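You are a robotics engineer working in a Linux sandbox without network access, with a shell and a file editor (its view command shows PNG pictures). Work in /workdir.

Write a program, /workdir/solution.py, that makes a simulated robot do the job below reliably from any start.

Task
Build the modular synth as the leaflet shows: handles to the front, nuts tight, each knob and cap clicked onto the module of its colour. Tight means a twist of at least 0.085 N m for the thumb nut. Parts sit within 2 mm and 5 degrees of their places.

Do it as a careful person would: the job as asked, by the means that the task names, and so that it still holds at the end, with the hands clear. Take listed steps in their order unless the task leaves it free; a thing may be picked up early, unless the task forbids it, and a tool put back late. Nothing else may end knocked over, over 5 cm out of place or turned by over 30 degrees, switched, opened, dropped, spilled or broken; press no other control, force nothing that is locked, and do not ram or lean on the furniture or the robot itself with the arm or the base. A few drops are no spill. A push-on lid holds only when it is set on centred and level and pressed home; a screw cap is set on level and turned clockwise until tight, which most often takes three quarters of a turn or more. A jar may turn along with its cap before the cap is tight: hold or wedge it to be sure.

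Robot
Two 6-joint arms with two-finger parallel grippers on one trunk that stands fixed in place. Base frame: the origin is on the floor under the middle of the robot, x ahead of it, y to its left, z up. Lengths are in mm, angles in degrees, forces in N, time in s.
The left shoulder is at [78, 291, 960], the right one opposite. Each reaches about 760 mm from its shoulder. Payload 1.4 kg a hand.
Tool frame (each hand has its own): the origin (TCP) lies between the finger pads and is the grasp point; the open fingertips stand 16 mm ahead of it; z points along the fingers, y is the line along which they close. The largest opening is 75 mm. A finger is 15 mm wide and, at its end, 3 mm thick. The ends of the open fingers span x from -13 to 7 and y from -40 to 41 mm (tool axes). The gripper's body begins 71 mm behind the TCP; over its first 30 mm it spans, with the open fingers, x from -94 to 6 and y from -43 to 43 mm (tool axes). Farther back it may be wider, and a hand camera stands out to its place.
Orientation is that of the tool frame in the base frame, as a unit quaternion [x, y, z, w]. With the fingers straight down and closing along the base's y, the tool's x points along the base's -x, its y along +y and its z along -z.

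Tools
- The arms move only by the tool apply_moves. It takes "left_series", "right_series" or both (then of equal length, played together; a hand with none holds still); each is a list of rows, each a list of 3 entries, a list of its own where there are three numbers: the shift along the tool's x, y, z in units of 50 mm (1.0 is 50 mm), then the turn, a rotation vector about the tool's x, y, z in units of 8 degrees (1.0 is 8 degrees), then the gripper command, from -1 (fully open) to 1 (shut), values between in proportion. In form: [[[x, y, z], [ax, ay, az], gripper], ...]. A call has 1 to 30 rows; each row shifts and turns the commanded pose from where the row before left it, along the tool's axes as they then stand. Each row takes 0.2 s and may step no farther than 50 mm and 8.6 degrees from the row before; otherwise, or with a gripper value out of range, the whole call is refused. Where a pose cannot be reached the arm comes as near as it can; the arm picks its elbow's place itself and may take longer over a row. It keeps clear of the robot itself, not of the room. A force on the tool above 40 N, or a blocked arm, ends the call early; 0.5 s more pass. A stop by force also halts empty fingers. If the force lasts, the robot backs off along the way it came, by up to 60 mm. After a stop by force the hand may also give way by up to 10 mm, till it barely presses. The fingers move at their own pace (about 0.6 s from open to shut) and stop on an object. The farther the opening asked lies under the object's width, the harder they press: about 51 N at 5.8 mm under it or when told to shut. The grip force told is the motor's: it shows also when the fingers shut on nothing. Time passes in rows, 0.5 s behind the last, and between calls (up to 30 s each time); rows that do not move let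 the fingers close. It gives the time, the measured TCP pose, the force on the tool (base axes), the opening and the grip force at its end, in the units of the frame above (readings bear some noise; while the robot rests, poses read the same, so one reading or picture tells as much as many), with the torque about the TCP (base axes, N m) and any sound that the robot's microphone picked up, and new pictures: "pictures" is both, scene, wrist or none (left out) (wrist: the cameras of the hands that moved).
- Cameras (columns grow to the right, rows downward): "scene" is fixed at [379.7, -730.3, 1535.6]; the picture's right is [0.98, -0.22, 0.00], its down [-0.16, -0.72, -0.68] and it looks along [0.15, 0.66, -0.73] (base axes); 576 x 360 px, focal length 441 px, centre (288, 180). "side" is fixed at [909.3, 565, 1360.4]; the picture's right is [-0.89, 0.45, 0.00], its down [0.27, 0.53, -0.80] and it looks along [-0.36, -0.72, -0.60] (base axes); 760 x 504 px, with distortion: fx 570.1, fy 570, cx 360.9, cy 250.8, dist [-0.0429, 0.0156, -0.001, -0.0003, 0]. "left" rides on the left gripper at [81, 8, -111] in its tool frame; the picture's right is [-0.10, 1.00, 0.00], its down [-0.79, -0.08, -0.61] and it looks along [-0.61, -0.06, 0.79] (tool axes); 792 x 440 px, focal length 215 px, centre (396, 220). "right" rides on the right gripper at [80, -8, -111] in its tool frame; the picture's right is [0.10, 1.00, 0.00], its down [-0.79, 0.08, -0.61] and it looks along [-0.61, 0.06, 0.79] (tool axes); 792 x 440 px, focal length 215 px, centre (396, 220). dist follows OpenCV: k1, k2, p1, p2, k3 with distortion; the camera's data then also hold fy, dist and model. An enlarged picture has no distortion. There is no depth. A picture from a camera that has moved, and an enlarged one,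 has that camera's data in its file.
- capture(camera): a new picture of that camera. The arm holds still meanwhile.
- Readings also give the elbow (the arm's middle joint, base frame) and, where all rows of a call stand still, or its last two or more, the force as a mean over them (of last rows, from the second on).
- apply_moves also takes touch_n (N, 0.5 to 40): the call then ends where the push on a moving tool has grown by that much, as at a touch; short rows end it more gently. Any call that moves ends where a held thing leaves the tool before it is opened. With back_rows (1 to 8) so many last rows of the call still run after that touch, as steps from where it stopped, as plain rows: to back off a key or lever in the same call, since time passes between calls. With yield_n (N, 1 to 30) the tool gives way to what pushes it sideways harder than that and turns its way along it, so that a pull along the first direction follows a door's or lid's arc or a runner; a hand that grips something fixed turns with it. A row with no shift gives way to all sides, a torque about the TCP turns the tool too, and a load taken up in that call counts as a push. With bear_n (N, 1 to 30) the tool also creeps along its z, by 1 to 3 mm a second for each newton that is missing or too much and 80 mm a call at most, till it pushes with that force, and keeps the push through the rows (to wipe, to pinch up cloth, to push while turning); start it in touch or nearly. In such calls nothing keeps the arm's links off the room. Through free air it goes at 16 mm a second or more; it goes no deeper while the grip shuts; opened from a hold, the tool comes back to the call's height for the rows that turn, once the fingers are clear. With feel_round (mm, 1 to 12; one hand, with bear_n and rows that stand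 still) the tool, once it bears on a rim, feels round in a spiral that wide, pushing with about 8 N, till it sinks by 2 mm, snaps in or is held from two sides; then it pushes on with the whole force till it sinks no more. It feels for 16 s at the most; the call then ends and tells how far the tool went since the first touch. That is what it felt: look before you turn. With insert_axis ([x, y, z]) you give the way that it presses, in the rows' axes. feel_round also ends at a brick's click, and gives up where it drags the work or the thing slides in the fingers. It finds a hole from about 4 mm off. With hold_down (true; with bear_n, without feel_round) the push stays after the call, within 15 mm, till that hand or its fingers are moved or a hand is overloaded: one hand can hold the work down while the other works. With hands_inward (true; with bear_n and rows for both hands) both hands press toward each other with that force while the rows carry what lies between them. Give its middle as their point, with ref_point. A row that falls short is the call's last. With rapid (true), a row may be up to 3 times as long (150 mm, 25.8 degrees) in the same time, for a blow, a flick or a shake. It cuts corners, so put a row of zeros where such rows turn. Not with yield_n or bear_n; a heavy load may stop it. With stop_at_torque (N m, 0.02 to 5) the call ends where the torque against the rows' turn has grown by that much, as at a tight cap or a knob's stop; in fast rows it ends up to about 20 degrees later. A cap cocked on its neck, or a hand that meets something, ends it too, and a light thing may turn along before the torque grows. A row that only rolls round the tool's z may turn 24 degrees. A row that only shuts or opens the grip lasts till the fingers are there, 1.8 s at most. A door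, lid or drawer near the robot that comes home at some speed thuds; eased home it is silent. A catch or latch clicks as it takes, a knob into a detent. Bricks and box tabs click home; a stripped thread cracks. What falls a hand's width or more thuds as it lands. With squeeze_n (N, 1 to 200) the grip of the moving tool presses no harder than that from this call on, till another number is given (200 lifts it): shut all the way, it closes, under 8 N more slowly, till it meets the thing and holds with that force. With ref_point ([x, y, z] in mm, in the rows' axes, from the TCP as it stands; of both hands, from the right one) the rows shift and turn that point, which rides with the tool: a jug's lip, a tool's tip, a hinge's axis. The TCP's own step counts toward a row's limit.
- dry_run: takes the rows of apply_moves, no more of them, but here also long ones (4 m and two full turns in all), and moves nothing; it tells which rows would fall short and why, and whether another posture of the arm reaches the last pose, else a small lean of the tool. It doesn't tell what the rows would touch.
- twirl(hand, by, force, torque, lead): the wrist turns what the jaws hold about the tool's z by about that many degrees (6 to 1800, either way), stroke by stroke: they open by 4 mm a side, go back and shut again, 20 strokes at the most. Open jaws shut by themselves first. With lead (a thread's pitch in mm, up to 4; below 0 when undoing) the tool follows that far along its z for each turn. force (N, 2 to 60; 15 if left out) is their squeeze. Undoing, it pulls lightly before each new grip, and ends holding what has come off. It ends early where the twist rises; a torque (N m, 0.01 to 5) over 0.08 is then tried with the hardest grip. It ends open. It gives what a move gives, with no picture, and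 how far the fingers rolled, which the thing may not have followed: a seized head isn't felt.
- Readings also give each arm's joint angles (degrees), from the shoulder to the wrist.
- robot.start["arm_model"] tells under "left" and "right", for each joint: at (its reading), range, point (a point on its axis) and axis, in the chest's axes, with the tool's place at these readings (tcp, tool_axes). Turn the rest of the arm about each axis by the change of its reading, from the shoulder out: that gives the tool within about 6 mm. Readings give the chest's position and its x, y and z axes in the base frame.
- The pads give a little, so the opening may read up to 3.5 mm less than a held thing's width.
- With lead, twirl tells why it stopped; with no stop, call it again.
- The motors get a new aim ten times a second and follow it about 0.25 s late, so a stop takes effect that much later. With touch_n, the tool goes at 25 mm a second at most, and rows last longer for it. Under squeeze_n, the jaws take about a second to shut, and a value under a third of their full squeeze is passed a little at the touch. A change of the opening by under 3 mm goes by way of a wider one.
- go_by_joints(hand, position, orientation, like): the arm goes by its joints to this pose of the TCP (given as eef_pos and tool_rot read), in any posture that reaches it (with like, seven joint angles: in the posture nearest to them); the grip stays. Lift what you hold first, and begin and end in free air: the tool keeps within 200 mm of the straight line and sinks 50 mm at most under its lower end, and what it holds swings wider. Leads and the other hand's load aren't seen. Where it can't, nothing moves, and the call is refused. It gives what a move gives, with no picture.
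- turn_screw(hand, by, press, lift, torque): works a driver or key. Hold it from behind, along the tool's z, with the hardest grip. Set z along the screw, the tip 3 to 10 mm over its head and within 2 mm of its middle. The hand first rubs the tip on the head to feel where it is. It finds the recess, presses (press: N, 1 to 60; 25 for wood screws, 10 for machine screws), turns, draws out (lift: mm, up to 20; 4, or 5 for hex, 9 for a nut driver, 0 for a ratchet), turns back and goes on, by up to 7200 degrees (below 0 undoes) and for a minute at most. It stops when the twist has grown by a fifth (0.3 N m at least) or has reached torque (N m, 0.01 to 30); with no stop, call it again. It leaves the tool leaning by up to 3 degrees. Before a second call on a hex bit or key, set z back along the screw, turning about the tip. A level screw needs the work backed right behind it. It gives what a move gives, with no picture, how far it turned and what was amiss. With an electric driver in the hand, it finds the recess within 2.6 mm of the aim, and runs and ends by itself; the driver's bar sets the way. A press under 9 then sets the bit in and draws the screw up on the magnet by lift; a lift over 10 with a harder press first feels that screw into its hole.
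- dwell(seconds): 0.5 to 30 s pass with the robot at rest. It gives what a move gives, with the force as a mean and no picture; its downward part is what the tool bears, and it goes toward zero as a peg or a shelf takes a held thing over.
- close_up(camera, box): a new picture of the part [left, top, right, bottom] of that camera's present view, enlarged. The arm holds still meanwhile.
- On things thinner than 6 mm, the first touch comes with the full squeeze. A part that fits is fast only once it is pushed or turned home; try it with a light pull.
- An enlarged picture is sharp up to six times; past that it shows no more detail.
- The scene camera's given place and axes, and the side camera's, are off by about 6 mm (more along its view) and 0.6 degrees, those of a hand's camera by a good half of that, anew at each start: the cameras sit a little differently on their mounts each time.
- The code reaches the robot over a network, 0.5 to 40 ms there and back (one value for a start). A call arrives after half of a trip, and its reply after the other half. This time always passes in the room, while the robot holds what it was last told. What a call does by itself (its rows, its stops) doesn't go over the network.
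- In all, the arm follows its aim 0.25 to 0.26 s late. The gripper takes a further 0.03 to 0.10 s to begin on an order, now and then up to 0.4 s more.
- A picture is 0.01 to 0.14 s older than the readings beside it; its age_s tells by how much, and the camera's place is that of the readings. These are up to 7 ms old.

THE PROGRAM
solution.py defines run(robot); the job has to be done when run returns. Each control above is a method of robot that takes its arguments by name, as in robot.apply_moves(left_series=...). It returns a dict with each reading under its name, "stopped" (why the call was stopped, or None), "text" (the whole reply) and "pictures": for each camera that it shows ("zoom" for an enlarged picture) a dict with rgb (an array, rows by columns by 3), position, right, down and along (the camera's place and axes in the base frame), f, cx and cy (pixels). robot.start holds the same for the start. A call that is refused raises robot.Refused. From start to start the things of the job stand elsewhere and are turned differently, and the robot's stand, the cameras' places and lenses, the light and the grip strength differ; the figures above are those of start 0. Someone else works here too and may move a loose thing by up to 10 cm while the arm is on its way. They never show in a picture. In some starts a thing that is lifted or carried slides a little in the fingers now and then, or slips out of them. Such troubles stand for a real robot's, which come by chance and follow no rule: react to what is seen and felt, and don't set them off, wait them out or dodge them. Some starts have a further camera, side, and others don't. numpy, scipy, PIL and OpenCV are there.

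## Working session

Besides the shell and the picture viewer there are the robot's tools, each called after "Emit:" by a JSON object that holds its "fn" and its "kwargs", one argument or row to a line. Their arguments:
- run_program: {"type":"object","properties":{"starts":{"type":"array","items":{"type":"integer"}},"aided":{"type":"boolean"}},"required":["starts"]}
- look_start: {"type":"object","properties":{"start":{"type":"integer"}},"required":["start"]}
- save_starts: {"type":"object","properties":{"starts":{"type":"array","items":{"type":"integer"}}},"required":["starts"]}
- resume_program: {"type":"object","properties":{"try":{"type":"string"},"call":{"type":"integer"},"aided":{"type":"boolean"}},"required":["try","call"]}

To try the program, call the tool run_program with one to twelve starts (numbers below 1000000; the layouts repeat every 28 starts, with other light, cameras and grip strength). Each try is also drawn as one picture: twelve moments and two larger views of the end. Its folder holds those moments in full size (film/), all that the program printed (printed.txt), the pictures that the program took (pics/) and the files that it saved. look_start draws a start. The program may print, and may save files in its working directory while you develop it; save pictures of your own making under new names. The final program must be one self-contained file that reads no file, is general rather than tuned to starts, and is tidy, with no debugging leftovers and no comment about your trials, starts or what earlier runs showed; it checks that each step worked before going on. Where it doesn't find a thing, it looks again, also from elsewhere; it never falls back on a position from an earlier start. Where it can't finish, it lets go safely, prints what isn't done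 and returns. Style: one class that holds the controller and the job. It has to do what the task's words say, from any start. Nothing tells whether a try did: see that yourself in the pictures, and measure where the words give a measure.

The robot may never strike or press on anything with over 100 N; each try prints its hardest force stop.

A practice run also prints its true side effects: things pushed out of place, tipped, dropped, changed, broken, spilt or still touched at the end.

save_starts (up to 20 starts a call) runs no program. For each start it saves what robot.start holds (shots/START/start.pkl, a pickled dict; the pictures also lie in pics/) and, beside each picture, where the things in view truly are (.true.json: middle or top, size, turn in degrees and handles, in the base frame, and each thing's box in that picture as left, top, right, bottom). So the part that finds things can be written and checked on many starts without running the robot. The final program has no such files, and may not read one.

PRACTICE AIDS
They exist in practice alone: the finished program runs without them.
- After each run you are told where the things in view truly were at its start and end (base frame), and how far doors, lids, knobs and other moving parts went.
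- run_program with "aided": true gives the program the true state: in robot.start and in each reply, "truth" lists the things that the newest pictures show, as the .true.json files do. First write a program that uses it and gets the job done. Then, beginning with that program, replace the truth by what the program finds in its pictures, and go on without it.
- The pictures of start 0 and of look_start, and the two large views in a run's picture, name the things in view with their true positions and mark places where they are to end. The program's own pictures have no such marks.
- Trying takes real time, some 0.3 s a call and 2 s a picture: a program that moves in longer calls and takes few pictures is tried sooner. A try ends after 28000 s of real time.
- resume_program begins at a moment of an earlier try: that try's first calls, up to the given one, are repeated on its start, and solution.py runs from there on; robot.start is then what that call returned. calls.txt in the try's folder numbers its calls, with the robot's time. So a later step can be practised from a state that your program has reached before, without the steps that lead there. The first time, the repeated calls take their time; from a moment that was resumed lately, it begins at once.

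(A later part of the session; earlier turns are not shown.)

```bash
        near = norm(GRID[..., :2] - self.where(arm.camera)[:2, 3], axis=2) < 330
        for spot in spots_in(shades - wood, seen & on_wood & near):
            if not chart_at(grown(self.covered(), 4), spot):
                self.recognise_small(arm, spot)

    def from_above(self, arm, view, height):
        """The logarithms of the colours in which a view shows the cells at a height, and which cells it shows."""
        points = carry(inv(self.where(arm.camera)) @ up(self.where(self.table), height), GRID)
        places = pixels(view, points)
        seen = in_view(view, points) & (sample(view.open.astype(np.float32), places) > 0.99)
        return np.log(sample(view.rgb, places).astype(np.float32) + 12), seen

    def in_sight(self, arm, thing):
        points = carry(self.seen_from(arm, thing), thing.kind.cloud)
        shown = in_view(arm.lens, points) & unblocked(points, self.hand_blockers(arm, 2))
        return shown.mean() > 0.8 and norm(points.mean(0)) < 560

    def covered(self, but=None):
        return self.terrain(but) > self.table.local[2, 3] + 1.2

    def recognise_large(self, arm, thing, pose):
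        """Checks a close-up for the thing at about this pose, either way round."""
        fits = []
        for turn in (0, 180)[:3 - len(thing.kind.spins)]:
            self.attach(thing, self.table, pose @ level(yaw=turn), ANYWHERE)
            if self.in_sight(arm, thing):
                fits.append((thing.local, self.match(arm, thing, most=(14, 4))))
        thing.parent = None
        if not fits or max(fit.share * fit.good for _, fit in fits) < 0.7:
            return False
        fits.sort(key=lambda pair: -pair[1].share)
        if thing is self.case:
            fits = [pair for pair in fits if self.faces_front(arm, pair[1].pose)]
        elif len(fits) > 1 and fits[0][1].share < fits[1][1].share + 0.08:
            return False
        if fits and fits[0][1].good:
            self.attach(thing, self.table, fits[0][0], ANYWHERE)
            self.believe(arm, thing, fits[0][1])
        return thing.parent is not None

    def faces_front(self, arm, pose):
        """Whether the lettering of the case, which only its front wall has, bears out a pose in the camera's frame."""
        blockers = self.hand_blockers(arm, 2) + [(thing.shape, self.seen_from(arm, thing), 2) for thing in self.known()]
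        for turn in (0, 180):
            wall = pose @ level(yaw=turn)
            points = carry(wall, LETTERING)
            steep = wall[:3, 0] @ points[0] / norm(points[0]) < 0.25
            if not steep and (in_view(arm.lens, points) & unblocked(points, blockers)).all():
                view = self.close_up(arm, points, 4)
                dark, bright = np.percentile(sample(view.smooth, pixels(view, points)[None]).mean(-1), [15, 90])
                return (bright + 12 > 1.5 * (dark + 12)) == (turn == 0)
        return False

    def recognise_small(self, arm, spot):
        """Checks a close-up of a spot for each small part that is still missing."""
        missing = {thing.name: thing for thing in self.kit if thing.kind.small and not thing.parent}
        if not missing:
            return
        table = self.seen_from(arm, self.table) @ frame(spot)
        view = self.close_up(arm, carry(table, [9 * UP]), 25)
        shades = np.log(view.smooth + 12)
        shades -= np.median(sample(shades, pixels(view, carry(table, np.c_[ring(0, 0, 32, 90), np.zeros(90)]))[None]), 1)
        fits = []
        for thing in missing.values():
            self.attach(thing, self.table, frame(spot), [*ANYWHERE[:5], 60 * (thing.shape.size > 10)])
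            if self.tint_share(view, shades, thing, table) > 0.15:
                fit = self.match(arm, thing, [view], most=(9, 90))
                if fit.good and fit.share > 0.72 and self.tint_share(view, shades, thing, fit.pose) > 0.45:
                    fits.append((thing, fit))
            thing.parent = None
        if fits:
            thing, fit = max(fits, key=lambda pair: pair[1].share)
            thing.parent, thing.local = self.table, level(*spot, yaw_of(inv(table) @ fit.pose))
            self.believe(arm, thing, fit)

    def tint_share(self, view, shades, thing, pose):
        """How much of the rim of a small part's top, at a pose in the camera's frame, has its tint."""
        length, breadth, height = thing.kind.face
        rim = np.c_[ring(0, 0, 0.42) * [length, breadth], np.full(32, height)]
        return tinted(sample(shades, pixels(view, carry(pose, rim))[None]), thing.kind.tint).mean()

    def chart_room(self):
        """Charts the bare table, and how high what else stands on it may be."""
        bare = ~without_specks(~(self.seen_free[0] | grown(self.covered() & (TRUNK == 0), 8)), 2)
        _, labels, sizes, _ = cv2.connectedComponentsWithStats(without_specks(bare, 6).astype(np.uint8))
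        self.bare = labels == 1 + sizes[1:, cv2.CC_STAT_AREA].argmax()
        self.top = footprint(GRID[self.bare])
        heights = np.append(LAYERS, 220)[np.cumprod(~self.seen_free, 0).sum(0)]
        behind_edge = np.maximum.accumulate(~grown(~self.top, 20), 0)
        self.clutter = (self.table.local[2, 3] + without_specks(heights * (behind_edge & ~bare), 4)).astype(np.float32)

EOF
cat > src/i_plan.py <<'EOF'
    # ------------------------------------------------------------ planning

    def terrain(self, but=None):
        """The heights of the table, of the known things on it and of the robot's trunk."""
        heights = TRUNK + np.float32(self.table.local[2, 3])
        for thing in self.known(but):
            for solid in moved(thing.shape.solids, self.where(thing)):
                cells = footprint(solid.corners)
                heights[cells] = np.maximum(heights[cells], solid.corners[:, 2].max())
        return heights

    def strain(self, arm, tools):
        """How badly tool poses suit fine work: a stretched arm and a leaning hand steer poorly."""
        strain = ((np.degrees(np.arccos(np.clip(-tools[..., 2, 2], -1, 1))) - 11) / 12) ** 2
        for height in (45, 0):
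            angles = self.angles_for(arm, up(tools.reshape(-1, 4, 4), height)).reshape(*strain.shape, 6)
            strain = np.where(((angles > LOWEST_JOINTS + 2) & (angles < HIGHEST_JOINTS - 2)).all(-1), strain, np.inf)
        return strain + (np.maximum(60 - angles[..., 2], 0) / 9) ** 2 + (angles[..., 5] / 130) ** 2

    def crowding(self, tools, strain, width, terrain):
        """Adds to the strain of tool poses for what the open hand comes close to."""
        cloud, reached = hand_cloud(width + SPARE), np.isfinite(strain)
        tips = cloud[cloud[:, 2] > -50]
        roomy = grown(np.maximum(terrain, self.clutter), 6)
        close = np.minimum(headroom(roomy, tools[reached], tips), headroom(roomy, tools[reached], cloud[cloud[:, 2] <= -50]) - 12)
        costs = strain.copy()
        costs[reached] += np.where(headroom(terrain, tools[reached], cloud) < -1.5, np.inf, np.clip(-close / 5, 0, 12))
        return costs

    def grip_costs(self, thing, poses, care, terrain=None):
        """The cost of holding a thing at poses, by pose, spin of the thing, arm and grip."""
        tools = poses[:, None, None] @ thing.kind.spins[:, None] @ np.array([grip.pose for grip in thing.kind.grips])
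        widths = np.array([grip.width for grip in thing.kind.grips])
        costs = [care * self.strain(arm, tools) for arm in self.arms]
        if terrain is not None:
            for cost, width in product(costs, set(widths)):
                cost[..., widths == width] = self.crowding(tools[:, :, widths == width], cost[..., widths == width], width, terrain)
        return np.stack(costs, 2)

    def free_rests(self, thing, taken):
        """Poses at which a thing could stand on the bare table, clear of the cells that are taken."""
        free = self.bare & ~grown(~self.top, 12) & ~taken
        room = CELL * cv2.distanceTransform(free.astype(np.uint8), cv2.DIST_L2, 5)
        places = GRID[::6, ::6][((room > 18) & (GRID[..., 0] < 650) & (abs(GRID[..., 1]) < 520))[::6, ::6]]
        turns = [level(yaw=yaw) for yaw in range(0, 360 // len(thing.kind.spins), 15)]
        rests = np.tile(turns, (len(places), 1, 1))
        rests[:, :3, 3] = np.repeat(places, len(turns), 0) + self.table.local[:3, 3]
        rests = rests[chart_at(room, carry(rests, thing.kind.cloud[thing.kind.cloud[:, 2] < 1])).min(1) > 10]
        return self.chance.permutation(rests)[:40000 // len(thing.kind.grips) // len(thing.kind.spins)]

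    def plan(self, thing, seat, regrip=REGRIP, direct=True):
        """The next leg of the cheapest way to a seat: its cost, arm and grip, and a rest if it ends on the table."""
        terrain = self.terrain(but=thing)
        taking = self.grip_costs(thing, self.where(thing)[None], 0.3, terrain)[0]
        fitting = self.grip_costs(thing, seat[None], 1.0, terrain if direct else None)[0].min(0)
        costs, rests = (taking + fitting + (0 if direct else np.inf))[None], [None]
        if costs.min() > regrip + 1:
            poses = self.free_rests(thing, self.lane | self.covered(but=thing))
            resting, onward = self.grip_costs(thing, poses, 0.3, terrain).min(1), fitting
            for _ in range(3):
                by_rest = resting + regrip + (resting + onward).min((1, 2), keepdims=True)
                onward = np.minimum(fitting, by_rest.min(0, initial=np.inf))
            costs, rests = np.concatenate([costs, taking + by_rest[:, None]]), [None, *poses]
        rest, spin, arm, grip = np.unravel_index(costs.argmin(), costs.shape)
        grip = thing.kind.grips[grip]
        return Record(cost=costs.min(), thing=thing, arm=self.arms[arm], rest=rests[rest],
                      grip=Record(pose=thing.kind.spins[spin] @ grip.pose, width=grip.width))

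    def best_of(self, arm, poses):
        """Of poses for the held thing, in any of its spins, the one that suits the arm best, if any does."""
        poses = (poses[:, None] @ arm.held.kind.spins).reshape(-1, 4, 4)
        tools = poses @ inv(arm.held.local)
        costs = self.crowding(tools, self.strain(arm, tools), self.width(arm) - 8, self.terrain(but=arm.held))
        if not np.isfinite(costs).any():
            raise RuntimeError(f"the {arm.held.name} can't be brought to its place as it is held")
        return poses[costs.argmin()]

    def lane_to(self, place):
        corners = np.vstack([carry(pose, self.case.shape.corners) for pose in (self.where(self.case), place)])
        return grown(footprint(corners), 8)

    def standing_in(self, cells):
        return [thing for thing in self.known(but=self.case) if thing.parent is self.table
                and cells[footprint(carry(self.where(thing), thing.shape.corners))].any()]

    def seat_in_case(self, step):
        return step.seat if step.host is self.case else self.step_for(step.host).seat @ step.seat

    def step_for(self, thing):
        return next(step for step in self.steps if step.name == thing.name)

    def plan_case(self):
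        """Where the case is best worked on, for as little clearing as can be, and how to slide it there."""
        now = self.where(self.case)
        places = np.array([frame((x, y, now[2, 3]), now[:3, :3]) for x in range(390, 600, 8) for y in range(-200, 201, 20)])
        footing = ~grown(~self.top, 8) & ~without_specks(self.top & ~self.bare, 10)
        places = np.array([now, *places[chart_at(footing, carry(places, self.case.kind.cloud)).all(1)]])
        costs = np.zeros(len(places))
        for step in self.steps:
            if not step.done:
                fitting = self.grip_costs(self.named(step.name)[0], places @ self.seat_in_case(step), 1.0).min((1, 3))
                costs += np.minimum(fitting, fitting.min(1, keepdims=True) + REGRIP).mean(1).clip(0, 100)
        plans = [Record(cost=costs[0] - REGRIP, place=now, arm=None)]
        for index in 1 + np.argsort(costs[1:])[:40]:
            sliding = self.grip_costs(self.case, np.array([now, places[index]]), 0.3).sum(0)[0]
            arm, grip = np.unravel_index(sliding.argmin(), sliding.shape)
            clearing = sum(REGRIP * (1 if thing.kind.small else 2) for thing in self.standing_in(self.lane_to(places[index])))
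            plans.append(Record(cost=costs[index] + sliding.min() + clearing, place=places[index], arm=self.arms[arm],
                                grip=self.case.kind.grips[grip]))
        return min(plans, key=lambda plan: plan.cost)

    def plan_strokes(self, nut):
        """The arm and the run of grips, each one spin further clockwise, with which to turn a nut."""
        costs = self.grip_costs(nut, self.where(nut)[None], 1.0, self.terrain(but=nut))[0]
        worst = np.maximum.accumulate([np.roll(costs, -k, 0) for k in range(11)])[2:]
        worst += 40 / np.arange(2, 11).reshape(-1, 1, 1, 1)
        if not np.isfinite(worst).any():
            raise RuntimeError("no hand can turn the nut where it is")
        length, first, arm, grip = np.unravel_index(worst.argmin(), worst.shape)
        return self.arms[arm], np.roll(nut.kind.spins, -first, 0)[:length + 3] @ nut.kind.grips[grip].pose

EOF
cat > src/debug.py <<'EOF'

# ================= DEV ONLY
import pickle, traceback, time, os
np.set_printoptions(precision=2,suppress=True,linewidth=220)
_OUT=open('o.txt','w'); _LOGF=open('log.pkl','wb'); _N=[0]; _B=[None]; _T0=time.time(); _CALLS=[]; _NC=[0]
def say(*a):
    print(f"{_B[0].reading['clock']:.0f}" if _B[0] else '',*a,file=_OUT); _OUT.flush()
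def p6(T): return np.r_[T[:3,3],turn_of(T)].round(1)
def hl(T): return f"{T[:3,3].round()} h{np.degrees(np.arctan2(-T[0,1],T[1,1])):.0f} l{-np.degrees(np.arcsin(np.clip(T[2,0],-1,1))):.0f}"
def _pack(v):
    return dict(png=cv2.imencode('.jpg',v.rgb,[cv2.IMWRITE_JPEG_QUALITY,92,cv2.IMWRITE_JPEG_SAMPLING_FACTOR,cv2.IMWRITE_JPEG_SAMPLING_FACTOR_444])[1],f=v.f,centre=v.centre)
def _log(**e):
    pickle.dump(e,_LOGF);_LOGF.flush();_N[0]+=1
def _wrap(name,before=None,after=None):
    if not hasattr(SynthBuilder,name): return
    f=getattr(SynthBuilder,name)
    def g(self,*a,**k):
        _B[0]=self
        if before: before(self,*a,**k)
        r=f(self,*a,**k)
        if after: after(self,r,*a,**k)
        return r
    setattr(SynthBuilder,name,g)
def _match(self,fit,arm,thing,*a,**k):
    guess,_,S=self.expect(arm,thing);cam=self.where(arm.camera);st=gap(fit.pose,guess)
    say(f'  #{_N[0]}',arm.hand[0],thing.name,'' if fit.good else 'BAD',f'sh {fit.share:.2f} n {fit.seen:.0f} sur {np.sqrt(st@inv(S)@st):.1f}','d',gap(cam@fit.pose,cam@guess).round(1))
    views=[m[0] for m in fit.marks] or [_V[0]]
    _log(t=self.reading['clock'],hand=arm.hand,name=thing.name,views=[_pack(v) for v in views],marks=[(i,pixels(m[0],carry(fit.pose,m[1].points)).astype(np.float32),m[3]) for i,m in enumerate(fit.marks)],pose=fit.pose,guess=guess,S=S,cam=cam,tool=self.where(arm.tool),width=self.width(arm),share=fit.share,good=fit.good,held=arm.held is thing,angles=arm.angles,aim=arm.aim,
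        others=[(o.name,self.where(o)) for o in self.known(thing)],table=self.table.local[2,3])
_wrap('match',after=_match)
_V=[None]
_wrap('close_up',after=lambda s,r,*a,**k:_V.__setitem__(0,r))
def _fa(s,arm,view,height):
    if not hasattr(view,'logged'):
        view.logged=1;say(f'  #{_N[0]} wide',arm.hand)
        _log(hand=arm.hand,name='wide',views=[{**_pack(view),'png':cv2.imencode('.png',view.rgb)[1]}],marks=[],share=0,cam=s.where(arm.camera),table=s.table.local[2,3],open=np.packbits(view.open))
_wrap('from_above',_fa)
def _take(s,r,reply):
    if reply.get('stopped'): say('STOPPED',reply['stopped'])
    if reply.get('heard'): say('HEARD',reply['heard'])
_wrap('take',after=_take)
def _send(s,r,arm,*a,**k):
    h=arm.hand;R=s.reading
    _CALLS.append(dict(t=R['clock'],hand=h,aim=arm.aim.copy(),q=arm.angles.copy(),w=np.r_[R[h+'_contact_force'],R[h+'_torque']],width=R[h+'_grip_width'],tool=s.where(arm.tool)))
_wrap('send',after=_send)
def state(b,arm,tag=''):
    r=b.reading;h=arm.hand
    say(tag,h[0],hl(b.where(arm.tool)),'F',r[h+'_contact_force'],'Tz',r[h+'_torque'][2],'w',r[h+'_grip_width'],'elb',arm.angles[2].round())
def pic(b,arm,points,tag,margin=10):
    v=b.close_up(arm,carry(inv(b.where(arm.camera)),points),margin);say(f'  #{_N[0]} pic',tag)
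    _log(hand=arm.hand,name=tag,views=[_pack(v)],marks=[],share=0)
def chart(b):
    z=b.table.local[2,3];im=np.dstack([np.clip(b.clutter-z,0,100)*2+55*(b.clutter>z+1),b.bare*90+b.lane*50,np.clip(b.terrain()-z,0,70)*2+100*b.covered()]).astype(np.uint8)[::-1,::-1]
    say(f'  #{_N[0]} chart');_log(hand='',name='chart',views=[dict(png=cv2.imencode('.png',im)[1])],marks=[],share=0)
def checkpoint(b,*a,**k):
    pickle.dump({k:v for k,v in b.__dict__.items() if k!='robot'},open(f'ck{_NC[0]}.pkl','wb'));say('CHECKPOINT call',_NC[0],f'real {time.time()-_T0:.0f}')
def _survey(b,r,*a,**k):
    chart(b);say('SURVEY',[(t.name,*b.where(t)[:2,3].round().astype(int).tolist(),round(yaw_of(b.where(t)))) for t in b.known() if t.parent is b.table],'MISSING',[t.name for t in b.kit if not t.parent],'z',b.table.local[2,3].round(1))
_wrap('survey',after=_survey)
_wrap('faces_front',after=lambda s,r,*a:say('  front',r))
_wrap('tint_share',after=lambda s,r,v,sh,t,p:r>.15 and say('  tint',t.name,round(r,2)))
_wrap('recognise_small',lambda s,arm,spot,*a:say('  spot',spot))
_wrap('plan',after=lambda s,r,t,*a,**k:say('PLAN',t.name,s.where(t)[:2,3].round(),f'{r.cost:.1f}',r.arm.hand,hl(s.where(t)@r.grip.pose),'rest',None if r.rest is None else p6(r.rest)))
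_wrap('plan_case',after=lambda s,r,*a:say('PLAN CASE',f'{r.cost:.1f}',p6(s.where(s.case)),'->',p6(r.place),r.arm and (r.arm.hand,hl(r.grip.pose))))
_wrap('plan_strokes',after=lambda s,r,n:say('STROKES',r[0].hand,len(r[1]),hl(s.where(n)@r[1][0])))
_wrap('grasp',after=lambda s,r,arm,t,g:(state(s,arm,'grasped '+t.name),say('   in hand',gap(inv(t.local),g.pose).round(1))))
_wrap('lower',after=lambda s,r,arm,at,*a,**k:state(s,arm,f'lowered {r:.1f} {gap(s.where(arm.tool),at)[:2].round(1)}'))
_wrap('stroke',after=lambda s,r,arm,*a,**k:state(s,arm,f'stroke {r}'))
_wrap('press',after=lambda s,r,arm,*a,**k:state(s,arm,f'press {a}'))
_wrap('misfit',after=lambda s,r,*a,**k:say('   misfit',r.round(1)))
_wrap('mount',lambda s,step:(checkpoint(s),say('=== MOUNT',step.name,step.seat[:2,3])))
_wrap('place_case',lambda s:(checkpoint(s),say('=== CASE')))
_wrap('recover',lambda s,*a:say('!!! SETBACK',traceback.format_exc().strip().split('\n')[-1]))
class _Robot:
    def __init__(s,r): s.r=r
    def __getattr__(s,n):
        v=getattr(s.r,n)
        if n in('start','Refused'): return v
        def f(*a,**k):
            _NC[0]+=1;return v(*a,**k)
        return f
def run(robot):
    try:
        if 'RESUME' in globals():
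            import base64,zlib
            b=SynthBuilder.__new__(SynthBuilder);b.__dict__.update(pickle.loads(zlib.decompress(base64.b64decode(RESUME))));b.robot=_Robot(robot);_NC[0]=RESUME_CALL
            for t in b.kit: t.kind=KINDS[t.name];t.shape=t.kind.shape
            b.get_ready=lambda:None
        else: b=SynthBuilder(_Robot(robot))
        _B[0]=b
        experiment(b) if 'experiment' in globals() else b.build()
    except Exception:
        say(traceback.format_exc()); print(traceback.format_exc()[-600:])
    finally:
        say('END calls',_NC[0],f'real {time.time()-_T0:.0f}');pickle.dump(_CALLS,open('calls.pkl','wb'))
EOF
cat > tmp/y1.py <<'EOF'
def experiment(b):
    for arm in b.arms:
        b.travel(arm,b.station(arm,*LOOKOUTS[0]));say(b.find_fingers(arm))
    b.survey();checkpoint(b)
    b.plan_case()
EOF
python - <<'EOF'
s=open('/workdir/lv.py').read()
s=s.replace("def getlog(d): return pickle.load(open(glob.glob(f'/workdir/runs/{d}*')[0]+'/log.pkl','rb'))","""def rundir(d):
    if '_' in d and 'start' not in d: return glob.glob('/workdir/runs/*'+d.replace('_','_start'))[0]
    return glob.glob(f'/workdir/runs/{d}*')[0]
def getlog(d):
    f=open(rundir(d)+'/log.pkl','rb');L=[]
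    while True:
        try: L.append(pickle.load(f))
        except Exception: return L[0] if isinstance(L[0],list) else L""")
open('/workdir/lv.py','w').write(s)
EOF
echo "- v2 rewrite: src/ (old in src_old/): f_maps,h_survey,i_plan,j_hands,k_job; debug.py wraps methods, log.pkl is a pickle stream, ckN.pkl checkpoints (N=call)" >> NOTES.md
./mk.sh tmp/y1.py; cd tmp && python -c "
exec(open('../solution.py').read())
print(len(hand_cloud(30)),[(k,len(v.cloud),len(v.grips)) for k,v in KINDS.items()])"; df -h /workdir | tail -1
```

```text
711 [('board', 112, 30), ('red module', 250, 60), ('blue module', 250, 60), ('yellow module', 250, 60), ('white module', 250, 60), ('case', 1122, 120), ('red knob', 27, 15), ('blue knob', 27, 15), ('yellow knob', 27, 15), ('cap', 12, 30), ('nut', 18, 15)]
/dev/vda        252G  3.4G   78G   5% /
```

Emit:
{"fn": "run_program", "kwargs": {
  "starts": [1,11,5]
}}

```text
start 1: the program ran to its end; ended at 73 s after 96 calls; force stops 0; side effects: none; picture: runs/019_start1/film.png
truly, at the start (base frame, mm): synth case middle [662.0, 105.0, 770.0], turned -83.0 degrees; power board middle [515.0, 68.0, 747.0], turned -95.0 degrees; oscillator module middle [670.0, 381.0, 763.0], turned -117.0 degrees; filter module middle [675.0, -194.0, 763.0], turned -76.0 degrees; envelope module middle [696.0, 281.0, 763.0], turned -88.0 degrees; mixer module middle [674.0, -87.0, 763.0], turned -92.0 degrees; thumb nut middle [426.0, -16.0, 747.0], turned 89.0 degrees; thumb nut middle [589.0, 301.0, 747.0], turned 80.0 degrees; thumb nut middle [489.0, 205.0, 747.0], turned 59.0 degrees; thumb nut middle [467.0, 244.0, 747.0], turned -158.0 degrees; knob middle [493.0, -79.0, 748.0], turned -94.0 degrees; knob middle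 [456.0, -81.0, 748.0], turned -70.0 degrees; knob middle [559.0, -185.0, 748.0], turned -73.0 degrees; knob middle [543.0, 373.0, 748.0], turned -72.0 degrees; knob middle [571.0, 261.0, 748.0], turned -83.0 degrees; knob middle [533.0, -100.0, 748.0], turned -67.0 degrees
truly, at the end (base frame, mm): synth case middle [662.0, 105.0, 770.0], turned -83.0 degrees; power board middle [515.0, 68.0, 747.0], turned -95.0 degrees; oscillator module middle [670.0, 381.0, 763.0], turned -117.0 degrees; filter module middle [675.0, -194.0, 763.0], turned -76.0 degrees; envelope module middle [696.0, 281.0, 763.0], turned -88.0 degrees; mixer module middle [674.0, -87.0, 763.0], turned -92.0 degrees; thumb nut middle [426.0, -16.0, 747.0], turned 89.0 degrees; thumb nut middle [589.0, 301.0, 747.0], turned 80.0 degrees; thumb nut middle [489.0, 205.0, 747.0], turned 59.0 degrees; thumb nut middle [467.0, 244.0, 747.0], turned -158.0 degrees; knob middle [493.0, -79.0, 748.0], turned -94.0 degrees; knob middle [456.0, -81.0, 748.0], turned -70.0 degrees; knob middle [559.0, -185.0, 748.0], turned -73.0 degrees; knob middle [543.0, 373.0, 748.0], turned -72.0 degrees; knob middle [571.0, 261.0, 748.0], turned -83.0 degrees; knob middle [533.0, -100.0, 748.0], turned -67.0 degrees

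start 11: the program ran to its end; ended at 110 s after 131 calls; force stops 0; side effects: none; picture: runs/019_start11/film.png
truly, at the start (base frame, mm): synth case middle [486.0, 12.0, 770.0], turned 173.0 degrees; power board middle [318.0, 28.0, 747.0], turned -88.0 degrees; oscillator module middle [576.0, 341.0, 763.0], turned -97.0 degrees; filter module middle [541.0, -243.0, 763.0], turned -104.0 degrees; envelope module middle [622.0, 228.0, 763.0], turned -72.0 degrees; mixer module middle [484.0, -126.0, 763.0], turned -85.0 degrees; thumb nut middle [425.0, -235.0, 747.0], turned 170.0 degrees; thumb nut middle [428.0, 171.0, 747.0], turned 148.0 degrees; thumb nut middle [298.0, 188.0, 747.0], turned 73.0 degrees; thumb nut middle [505.0, 187.0, 747.0], turned 122.0 degrees; knob middle [332.0, -108.0, 748.0], turned -43.0 degrees; knob middle [381.0, -219.0, 748.0], turned -95.0 degrees; knob middle [341.0, -166.0, 748.0], turned -60.0 degrees; knob middle [355.0, 260.0, 748.0], turned -69.0 degrees; knob middle [447.0, 258.0, 748.0], turned -91.0 degrees; knob middle [388.0, -149.0, 748.0], turned -71.0 degrees
truly, at the end (base frame, mm): synth case middle [486.0, 12.0, 770.0], turned 173.0 degrees; power board middle [318.0, 28.0, 747.0], turned -88.0 degrees; oscillator module middle [576.0, 341.0, 763.0], turned -97.0 degrees; filter module middle [541.0, -243.0, 763.0], turned -104.0 degrees; envelope module middle [622.0, 228.0, 763.0], turned -72.0 degrees; mixer module middle [484.0, -126.0, 763.0], turned -85.0 degrees; thumb nut middle [425.0, -235.0, 747.0], turned 170.0 degrees; thumb nut middle [428.0, 171.0, 747.0], turned 148.0 degrees; thumb nut middle [298.0, 188.0, 747.0], turned 73.0 degrees; thumb nut middle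 [505.0, 187.0, 747.0], turned 122.0 degrees; knob middle [332.0, -108.0, 748.0], turned -43.0 degrees; knob middle [381.0, -219.0, 748.0], turned -95.0 degrees; knob middle [341.0, -166.0, 748.0], turned -60.0 degrees; knob middle [355.0, 260.0, 748.0], turned -69.0 degrees; knob middle [447.0, 258.0, 748.0], turned -91.0 degrees; knob middle [388.0, -149.0, 748.0], turned -71.0 degrees

start 5: the program ran to its end; ended at 73 s after 73 calls; force stops 0; side effects: none; picture: runs/019_start5/film.png
truly, at the start (base frame, mm): synth case middle [672.0, -62.0, 770.0], turned -97.0 degrees; power board middle [498.0, -71.0, 747.0], turned -62.0 degrees; oscillator module middle [735.0, 201.0, 763.0], turned -65.0 degrees; filter module middle [669.0, -349.0, 763.0], turned -83.0 degrees; envelope module middle [669.0, 107.0, 763.0], turned -87.0 degrees; mixer module middle [682.0, -243.0, 763.0], turned -86.0 degrees; thumb nut middle [499.0, -233.0, 747.0], turned 111.0 degrees; thumb nut middle [480.0, 180.0, 747.0], turned 67.0 degrees; thumb nut middle [508.0, 114.0, 747.0], turned -4.0 degrees; thumb nut middle [475.0, 92.0, 747.0], turned 98.0 degrees; knob middle [433.0, -227.0, 748.0], turned -65.0 degrees; knob middle [558.0, -318.0, 748.0], turned -128.0 degrees; knob middle [547.0, -267.0, 748.0], turned -124.0 degrees; knob middle [569.0, 139.0, 748.0], turned -95.0 degrees; knob middle [516.0, 57.0, 748.0], turned 153.0 degrees; knob middle [498.0, -193.0, 748.0], turned -115.0 degrees
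truly, at the end (base frame, mm): synth case middle [672.0, -62.0, 770.0], turned -97.0 degrees; power board middle [498.0, -71.0, 747.0], turned -62.0 degrees; oscillator module middle [735.0, 201.0, 763.0], turned -65.0 degrees; filter module middle [669.0, -349.0, 763.0], turned -83.0 degrees; envelope module middle [669.0, 107.0, 763.0], turned -87.0 degrees; mixer module middle [682.0, -243.0, 763.0], turned -86.0 degrees; thumb nut middle [499.0, -233.0, 747.0], turned 111.0 degrees; thumb nut middle [480.0, 180.0, 747.0], turned 67.0 degrees; thumb nut middle [508.0, 114.0, 747.0], turned -4.0 degrees; thumb nut middle [475.0, 92.0, 747.0], turned 98.0 degrees; knob middle [433.0, -227.0, 748.0], turned -65.0 degrees; knob middle [558.0, -318.0, 748.0], turned -128.0 degrees; knob middle [547.0, -267.0, 748.0], turned -124.0 degrees; knob middle [569.0, 139.0, 748.0], turned -95.0 degrees; knob middle [516.0, 57.0, 748.0], turned 153.0 degrees; knob middle [498.0, -193.0, 748.0], turned -115.0 degrees
```

```bash
cd /workdir && cut -c1-700 runs/019_start1/o.txt; grep -h -e SURVEY -e PLAN -e END -e Error -e chart runs/019_start{11,5}/o.txt
```

```text
8   #0 l tool  sh 0.67 n 174 sur 1.6 d [ 0.5 -3.1 -4.6 -0.2  0.1 -0.1]
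9   #1 l tool  sh 0.68 n 239 sur 3.7 d [-0.8  0.1  0.6  0.1 -0.3  0.1]
10   #2 l tool  sh 0.65 n 268 sur 1.8 d [-0.  -0.   0.  -0.  -0.1 -0.2]
10 True
23   #3 r tool  sh 0.82 n 199 sur 1.5 d [ 1.4  2.6 -0.4 -0.1  0.3  0.3]
24   #4 r tool  sh 0.89 n 320 sur 0.9 d [-0.1 -0.   0.1 -0.  -0.   0. ]
25   #5 r tool  sh 0.80 n 337 sur 3.1 d [-0.4 -0.1  0.3  0.  -0.   0.3]
25 True
27   #6 wide right
27   #7 r board  sh 0.95 n 822 sur 1.1 d [-5.7 -9.5  8.9  2.6  0.8 -0.2]
27   #8 r blue module  sh 0.89 n 325 sur 2.2 d [-0.7  0.2  2.5 -0.3  0.  -0.9]
27   #9 r blue module  sh 0.65 n 212 sur 2.5 d [-1.   0.3  3.1 -0.3 -0.  -0.9]
27   #10 r case  sh 0.92 n 1023 sur 1.2 d [ 0.4  0.9 -0.3 -0.2 -0.1 -3.3]
27   #11 r case  sh 0.91 n 867 sur 1.4 d [ 0.5  1.  -0.3 -0.2 -0.1 -3.3]
27   front True
27   front False
27   spot [ 502. -192.    0.]
27   tint nut 1.0
27   #12 r nut BAD sh 0.38 n 49 sur 0.1 d [-9.3  2.3 -0.   0.  -0.  -0.1]
27   tint cap 0.62
27   #13 r cap  sh 0.93 n 97 sur 0.6 d [ -2.8   0.3   0.2  -0.    0.  -28.3]
27   tint cap 0.94
27   spot [430. -18.   0.]
27   tint nut 1.0
27   #14 r nut  sh 0.94 n 143 sur 0.4 d [-1.9 -3.6  0.2  0.  -0.  -0.1]
27   tint nut 1.0
27   tint cap 0.31
27   #15 r cap BAD sh 0.23 n 29 sur 1.0 d [-2.1 -4.9 -0.1 -0.  -0.  61.7]
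27   spot [456. -88.   0.]
27   tint nut 0.47
27   #16 r nut BAD sh 0.18 n 25 sur 0.1 d [ 0.9 -0.5  0.1  0.   0.  -0. ]
27   tint red knob 0.78
27   #17 r red knob  sh 0.96 n 128 sur 0.1 d [ 1.7  0.3 -0.1  0.  -0.  -0.1]
27   tint red knob 1.0
27   tint cap 0.53
27   #18 r cap BAD sh 0.28 n 32 sur 0.8 d [ 0.4 -0.7 -0.   0.   0.  45.9]
27   spot [496. -84.   0.]
27   tint nut 0.66
27   #19 r nut BAD sh 0.20 n 24 sur 0.0 d [-0.6 -1.6  0.   0.  -0.  -0. ]
27   tint red knob 0.47
27   #20 r red knob  sh 0.97 n 114 sur 0.1 d [-0.9 -1.4 -0.   0.  -0.   0. ]
27   tint red knob 1.0
27   tint cap 0.28
27   #21 r cap BAD sh 0.30 n 31 sur 0.8 d [-0.5 -1.8 -0.  -0.  -0.  47.6]
27   spot [ 558. -192.    0.]
27   tint nut 0.44
27   #22 r nut BAD sh 0.32 n 34 sur 0.1 d [ 5.   1.4  0.  -0.  -0.   0. ]
27   tint blue knob 0.72
27   #23 r blue knob  sh 0.94 n 97 sur 0.1 d [ 2.6 -0.2 -0.1  0.  -0.   0. ]
27   tint blue knob 1.0
27   tint cap 0.47
27   #24 r cap BAD sh 0.30 n 26 sur 0.2 d [ 3.  -0.4 -0.  -0.  -0.  10.8]
27   spot [ 538. -106.    0.]
27   tint nut 0.5
27   #25 r nut BAD sh 0.34 n 37 sur 0.1 d [-1.2  1.3  0.   0.  -0.  -0. ]
27   tint yellow knob 0.25
27   #26 r yellow knob  sh 0.93 n 98 sur 0.1 d [-2.9 -1.2 -0.1  0.  -0.   0.1]
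27   tint yellow knob 1.0
27   tint cap 0.38
27   #27 r cap BAD sh 0.32 n 29 sur 0.9 d [-2.1 -0.6  0.  -0.   0.  52.1]
27   spot [634. -62.   0.]
27   tint nut 1.0
27   #28 r nut BAD sh 0.29 n 25 sur 0.2 d [ -4.4 -14.5   0.   -0.   -0.   -0. ]
27   tint cap 0.62
27   #29 r cap BAD sh 0.35 n 25 sur 0.1 d [ 8.5 -4.2 -0.1  0.   0.  -2.4]
27   spot [ 630. -106.    0.]
27   tint nut 1.0
27   #30 r nut BAD sh 0.19 n 17 sur 0.0 d [-3.4  0.9 -0.   0.  -0.   0. ]
27   tint cap 1.0
27   #31 r cap BAD sh 0.37 n 27 sur 0.1 d [10.9  4.3  0.  -0.  -0.  -2.7]
27   spot [ 506. -272.    0.]
27   spot [ 540. -468.    0.]
27   tint nut 0.53
27   #32 r nut BAD sh 0.26 n 39 sur 0.1 d [-2.8  5.2  0.   0.  -0.  -0. ]
27   spot [ 656. -302.    0.]
27   spot [ 632. -280.    0.]
27   tint nut 0.22
27   #33 r nut BAD sh 0.31 n 30 sur 0.0 d [-4.1  0.2  0.  -0.   0.  -0. ]
27   spot [ 532. -280.    0.]
27   spot [ 486. -292.    0.]
27   tint nut 0.22
27   #34 r nut BAD sh 0.21 n 29 sur 0.1 d [ 9.5  9.2  0.  -0.  -0.  -0. ]
27   spot [ 506. -424.    0.]
27   tint nut 0.59
27   #35 r nut BAD sh 0.27 n 43 sur 0.1 d [ 8.5 -6.6 -0.1  0.   0.  -0. ]
27   spot [ 560. -282.    0.]
27   tint nut 0.62
27   #36 r nut BAD sh 0.18 n 21 sur 0.1 d [-4.6 -9.5 -0.   0.  -0.  -0. ]
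27   spot [ 492. -384.    0.]
27   tint nut 0.19
27   #37 r nut BAD sh 0.21 n 33 sur 0.1 d [ 2.9 -1.6  0.1 -0.   0.   0. ]
27   spot [ 484. -360.    0.]
27   spot [ 584. -278.    0.]
27   tint nut 0.56
27   #38 r nut BAD sh 0.25 n 27 sur 0.1 d [-12.6  -2.2   0.   -0.   -0.    0. ]
42   #39 wide right
42   #40 r blue module  sh 0.92 n 459 sur 2.2 d [-2.5  0.4  1.5  0.3  0.   0. ]
42   #41 r white module  sh 0.91 n 490 sur 0.8 d [-0.1  0.9 -0.4 -0.  -0.1  1.7]
42   #42 r white module  sh 0.61 n 331 sur 1.4 d [ 0.8  1.2 -0.8 -0.   0.1  1.9]
42   spot [ 504. -276.    0.]
42   spot [ 630. -282.    0.]
42   tint nut 0.19
42   #43 r nut BAD sh 0.27 n 35 sur 0.1 d [-5.4  4.5  0.1 -0.   0.  -0. ]
42   spot [ 572. -284.    0.]
42   tint nut 0.69
42   #44 r nut BAD sh 0.24 n 33 sur 0.1 d [-5.7 -6.2  0.   0.   0.  -0. ]
42   spot [ 550. -286.    0.]
42   spot [ 686. -320.    0.]
42   spot [ 676. -422.    0.]
42   spot [ 482. -338.    0.]
42   tint nut 0.72
42   #45 r nut BAD sh 0.23 n 41 sur 0.1 d [ 4.   7.1  0.  -0.   0.  -0. ]
42   spot [ 484. -302.    0.]
42   spot [ 650. -300.    0.]
42   spot [ 528. -282.    0.]
42   spot [ 378. -288.    0.]
42   tint nut 0.41
42   #46 r nut BAD sh 0.11 n 19 sur 0.1 d [-3.2  7.4 -0.   0.   0.   0. ]
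42   spot [ 710. -314.    0.]
42   spot [ 594. -280.    0.]
42   tint nut 0.44
42   #47 r nut BAD sh 0.09 n 12 sur 0.1 d [ 8.9 -9.6  0.  -0.  -0.  -0. ]
42   spot [ 530. -128.    0.]
42   tint nut 0.56
42   #48 r nut BAD sh 0.00 n 0 sur 0.4 d [ 5.  16.2  0.3 -0.   0.  -0. ]
42   tint yellow knob 0.34
42   #49 r yellow knob  sh 0.94 n 63 sur 0.2 d [ 6.1 17.   0.1  0.  -0.   0. ]
42   tint yellow knob 1.0
60   #50 wide left
60   #51 l board  sh 0.84 n 796 sur 1.8 d [-15.2  18.4 -11.4   1.5   3.6  -1.5]
60   #52 l white module BAD sh 0.90 n 415 sur 7.4 d [ 0.4 -0.7  4.1  0.2 -1.3  0.2]
60   #53 l red module BAD sh 0.95 n 438 sur 8.2 d [-8.5 -3.1  8.4  0.3 -1.3 -2.7]
60   #54 l red module BAD sh 0.61 n 278 sur 6.8 d [-7.9 -2.2  7.4  0.5 -1.  -2.3]
60   #55 l red module BAD sh 0.93 n 395 sur 7.8 d [ 11.6 -12.9   8.2   0.4  -1.2  -2.6]
60   #56 l red module BAD sh 0.53 n 223 sur 2.8 d [16.  -8.9  3.2  0.4 -0.2 -1.6]
60   #57 l yellow module BAD sh 0.98 n 381 sur 8.8 d [-17.2  -3.4   8.2   0.3  -1.6   1.4]
60   #58 l yellow module BAD sh 0.66 n 232 sur 8.3 d [-17.2  -3.3   7.9   0.3  -1.5   1.4]
60   #59 l yellow module  sh 0.61 n 234 sur 5.4 d [-42.9  -2.9   6.3   0.4  -0.6   1.6]
60   #60 l yellow module BAD sh 0.49 n 155 sur 4.5 d [-9.9 -1.6  5.2  0.4 -0.2  1.7]
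60   #61 l yellow module BAD sh 0.98 n 381 sur 9.0 d [ 4.8 -3.4  8.1  0.3 -1.6  1.4]
60   #62 l yellow module BAD sh 0.64 n 227 sur 8.3 d [ 4.9 -3.3  7.6  0.3 -1.5  1.4]
60   spot [484. 238.   0.]
60   tint nut 1.0
60   #63 l nut  sh 0.86 n 131 sur 0.8 d [-3.1 -0.3  0.7  0.1 -0.1 -0. ]
60   tint nut 1.0
60   tint cap 0.59
60   #64 l cap BAD sh 0.22 n 28 sur 0.1 d [-4.5  0.7 -0.  -0.   0.  -6.7]
60   spot [506. 198.   0.]
60   tint nut 1.0
60   #65 l nut  sh 0.92 n 124 sur 0.6 d [-3.7 -0.1  0.3  0.  -0.1 -0. ]
60   tint nut 1.0
60   tint cap 0.53
60   #66 l cap BAD sh 0.28 n 31 sur 0.1 d [-5.1 -0.2 -0.   0.   0.   7. ]
60   spot [472. 338.   0.]
60   tint nut 1.0
60   #67 l nut BAD sh 0.28 n 51 sur 0.1 d [-0.5 -2.6 -0.1 -0.  -0.   0. ]
60   tint cap 0.53
60   #68 l cap  sh 0.97 n 150 sur 1.2 d [-3.1 -2.1  1.   0.1 -0.1  9.6]
60   tint cap 0.94
60   spot [584. 252.   0.]
60   tint nut 0.47
60   #69 l nut BAD sh 0.31 n 34 sur 0.1 d [ 3.6  2.4  0.  -0.  -0.  -0. ]
60   spot [568. 372.   0.]
60   tint nut 0.88
60   #70 l nut BAD sh 0.29 n 39 sur 0.1 d [-6.1 -5.1  0.1  0.  -0.  -0. ]
60   spot [674. 252.   0.]
60   spot [612. 294.   0.]
60   tint nut 1.0
60   #71 l nut  sh 0.92 n 100 sur 0.6 d [-8.3 -1.5  0.4  0.  -0.1 -0.1]
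60   tint nut 1.0
60   spot [550. 358.   0.]
60   tint blue knob 0.53
60   #72 l blue knob  sh 0.97 n 128 sur 0.6 d [ 8.   7.4  0.3  0.  -0.1 -0.1]
60   tint blue knob 1.0
60   spot [668. 288.   0.]
60   spot [658. 268.   0.]
60   spot [628. 382.   0.]
70   #73 wide left
70   #74 l case  sh 0.79 n 529 sur 4.5 d [-0.3 -0.2  3.   0.1 -1.3  0.2]
70   #75 l red module  sh 0.88 n 392 sur 2.9 d [ 1.8  1.4 -1.2 -0.4 -0.2  1.8]
70   #76 l red module  sh 0.57 n 244 sur 1.5 d [ 0.8  1.3 -0.4 -0.2 -0.1  1.9]
70   #77 l yellow module  sh 0.96 n 527 sur 2.3 d [-1.  -0.4  1.4 -0.  -0.1  1.3]
70   #78 l yellow module  sh 0.64 n 328 sur 2.3 d [-1.  -0.4  1.4 -0.  -0.1  1.3]
70   spot [576. 246.   0.]
70   spot [688. 398.   0.]
70   #79 chart
70 SURVEY [('case', 665, 87, 6), ('board', 520, 54, -6), ('red module', 679, 363, -28), ('blue module', 674, -212, 13), ('yellow module', 703, 263, 1), ('white module', 677, -104, -4), ('nut', 598, 286, 0), ('nut', 496, 191, 0), ('nut', 474, 231, 0), ('nut', 429, -28, 0), ('red knob', 494, -93, 0), ('red knob', 457, -95, 0), ('blue knob', 553, 360, 0), ('blue knob', 558, -201, 0), ('yellow knob', 535, -115, 0), ('yellow knob', 534, -116, 0), ('cap', 463, 330, 9), ('cap', 497, -199, -29)] MISSING [] z 744.9
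70 CHECKPOINT call 96 real 106
70 PLAN CASE 46.7 [664.6  87.2 744.8  -0.   -0.    5.8] -> [478.   60.  744.8  -0.   -0.    5.8] ('left', '[-34. 109.  53.] h-0 l28')
70 END calls 96 real 110
110   #99 chart
110 SURVEY [('case', 473, 16, -97), ('board', 306, 32, 2), ('red module', 564, 347, -7), ('blue module', 531, -240, -14), ('yellow module', 610, 233, 18), ('white module', 473, -122, 5), ('nut', 285, 193, 0), ('nut', 493, 193, 0), ('nut', 416, 176, 0), ('nut', 414, -232, 0), ('red knob', 320, -105, 0), ('red knob', 370, -216, 0), ('blue knob', 342, 265, 0), ('blue knob', 329, -163, 0), ('yellow knob', 434, 263, 0), ('yellow knob', 376, -146, 0), ('cap', 358, 333, 31), ('cap', 415, -181, -7)] MISSING [] z 738.4
110 PLAN CASE 13.1 [473.4  16.4 738.3   0.    0.2 -97. ] -> [390.   20.  738.3   0.    0.2 -97. ] ('left', '[-63. -49.  53.] h90 l12')
110 END calls 131 real 155
71   #61 chart
71 SURVEY [('case', 668, -54, -6), ('board', 494, -65, 29), ('red module', 728, 213, 26), ('blue module', 670, -341, 8), ('yellow module', 664, 117, 3), ('white module', 682, -235, 5), ('nut', 501, 120, 0), ('nut', 472, 186, 0), ('nut', 469, 98, 0), ('nut', 498, -228, 0), ('red knob', 558, -312, 0), ('red knob', 432, -222, 0), ('blue knob', 562, 147, 0), ('blue knob', 547, -261, 0), ('yellow knob', 511, 64, 0), ('yellow knob', 497, -187, 0), ('cap', 509, 161, -27), ('cap', 537, -368, -20)] MISSING [] z 742.0
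71 PLAN CASE 40.8 [667.6 -53.7 742.    0.    0.   -5.7] -> [478.  -40.  742.    0.    0.   -5.7] ('right', '[ -34. -109.   52.] h-0 l32')
71 END calls 73 real 95
```

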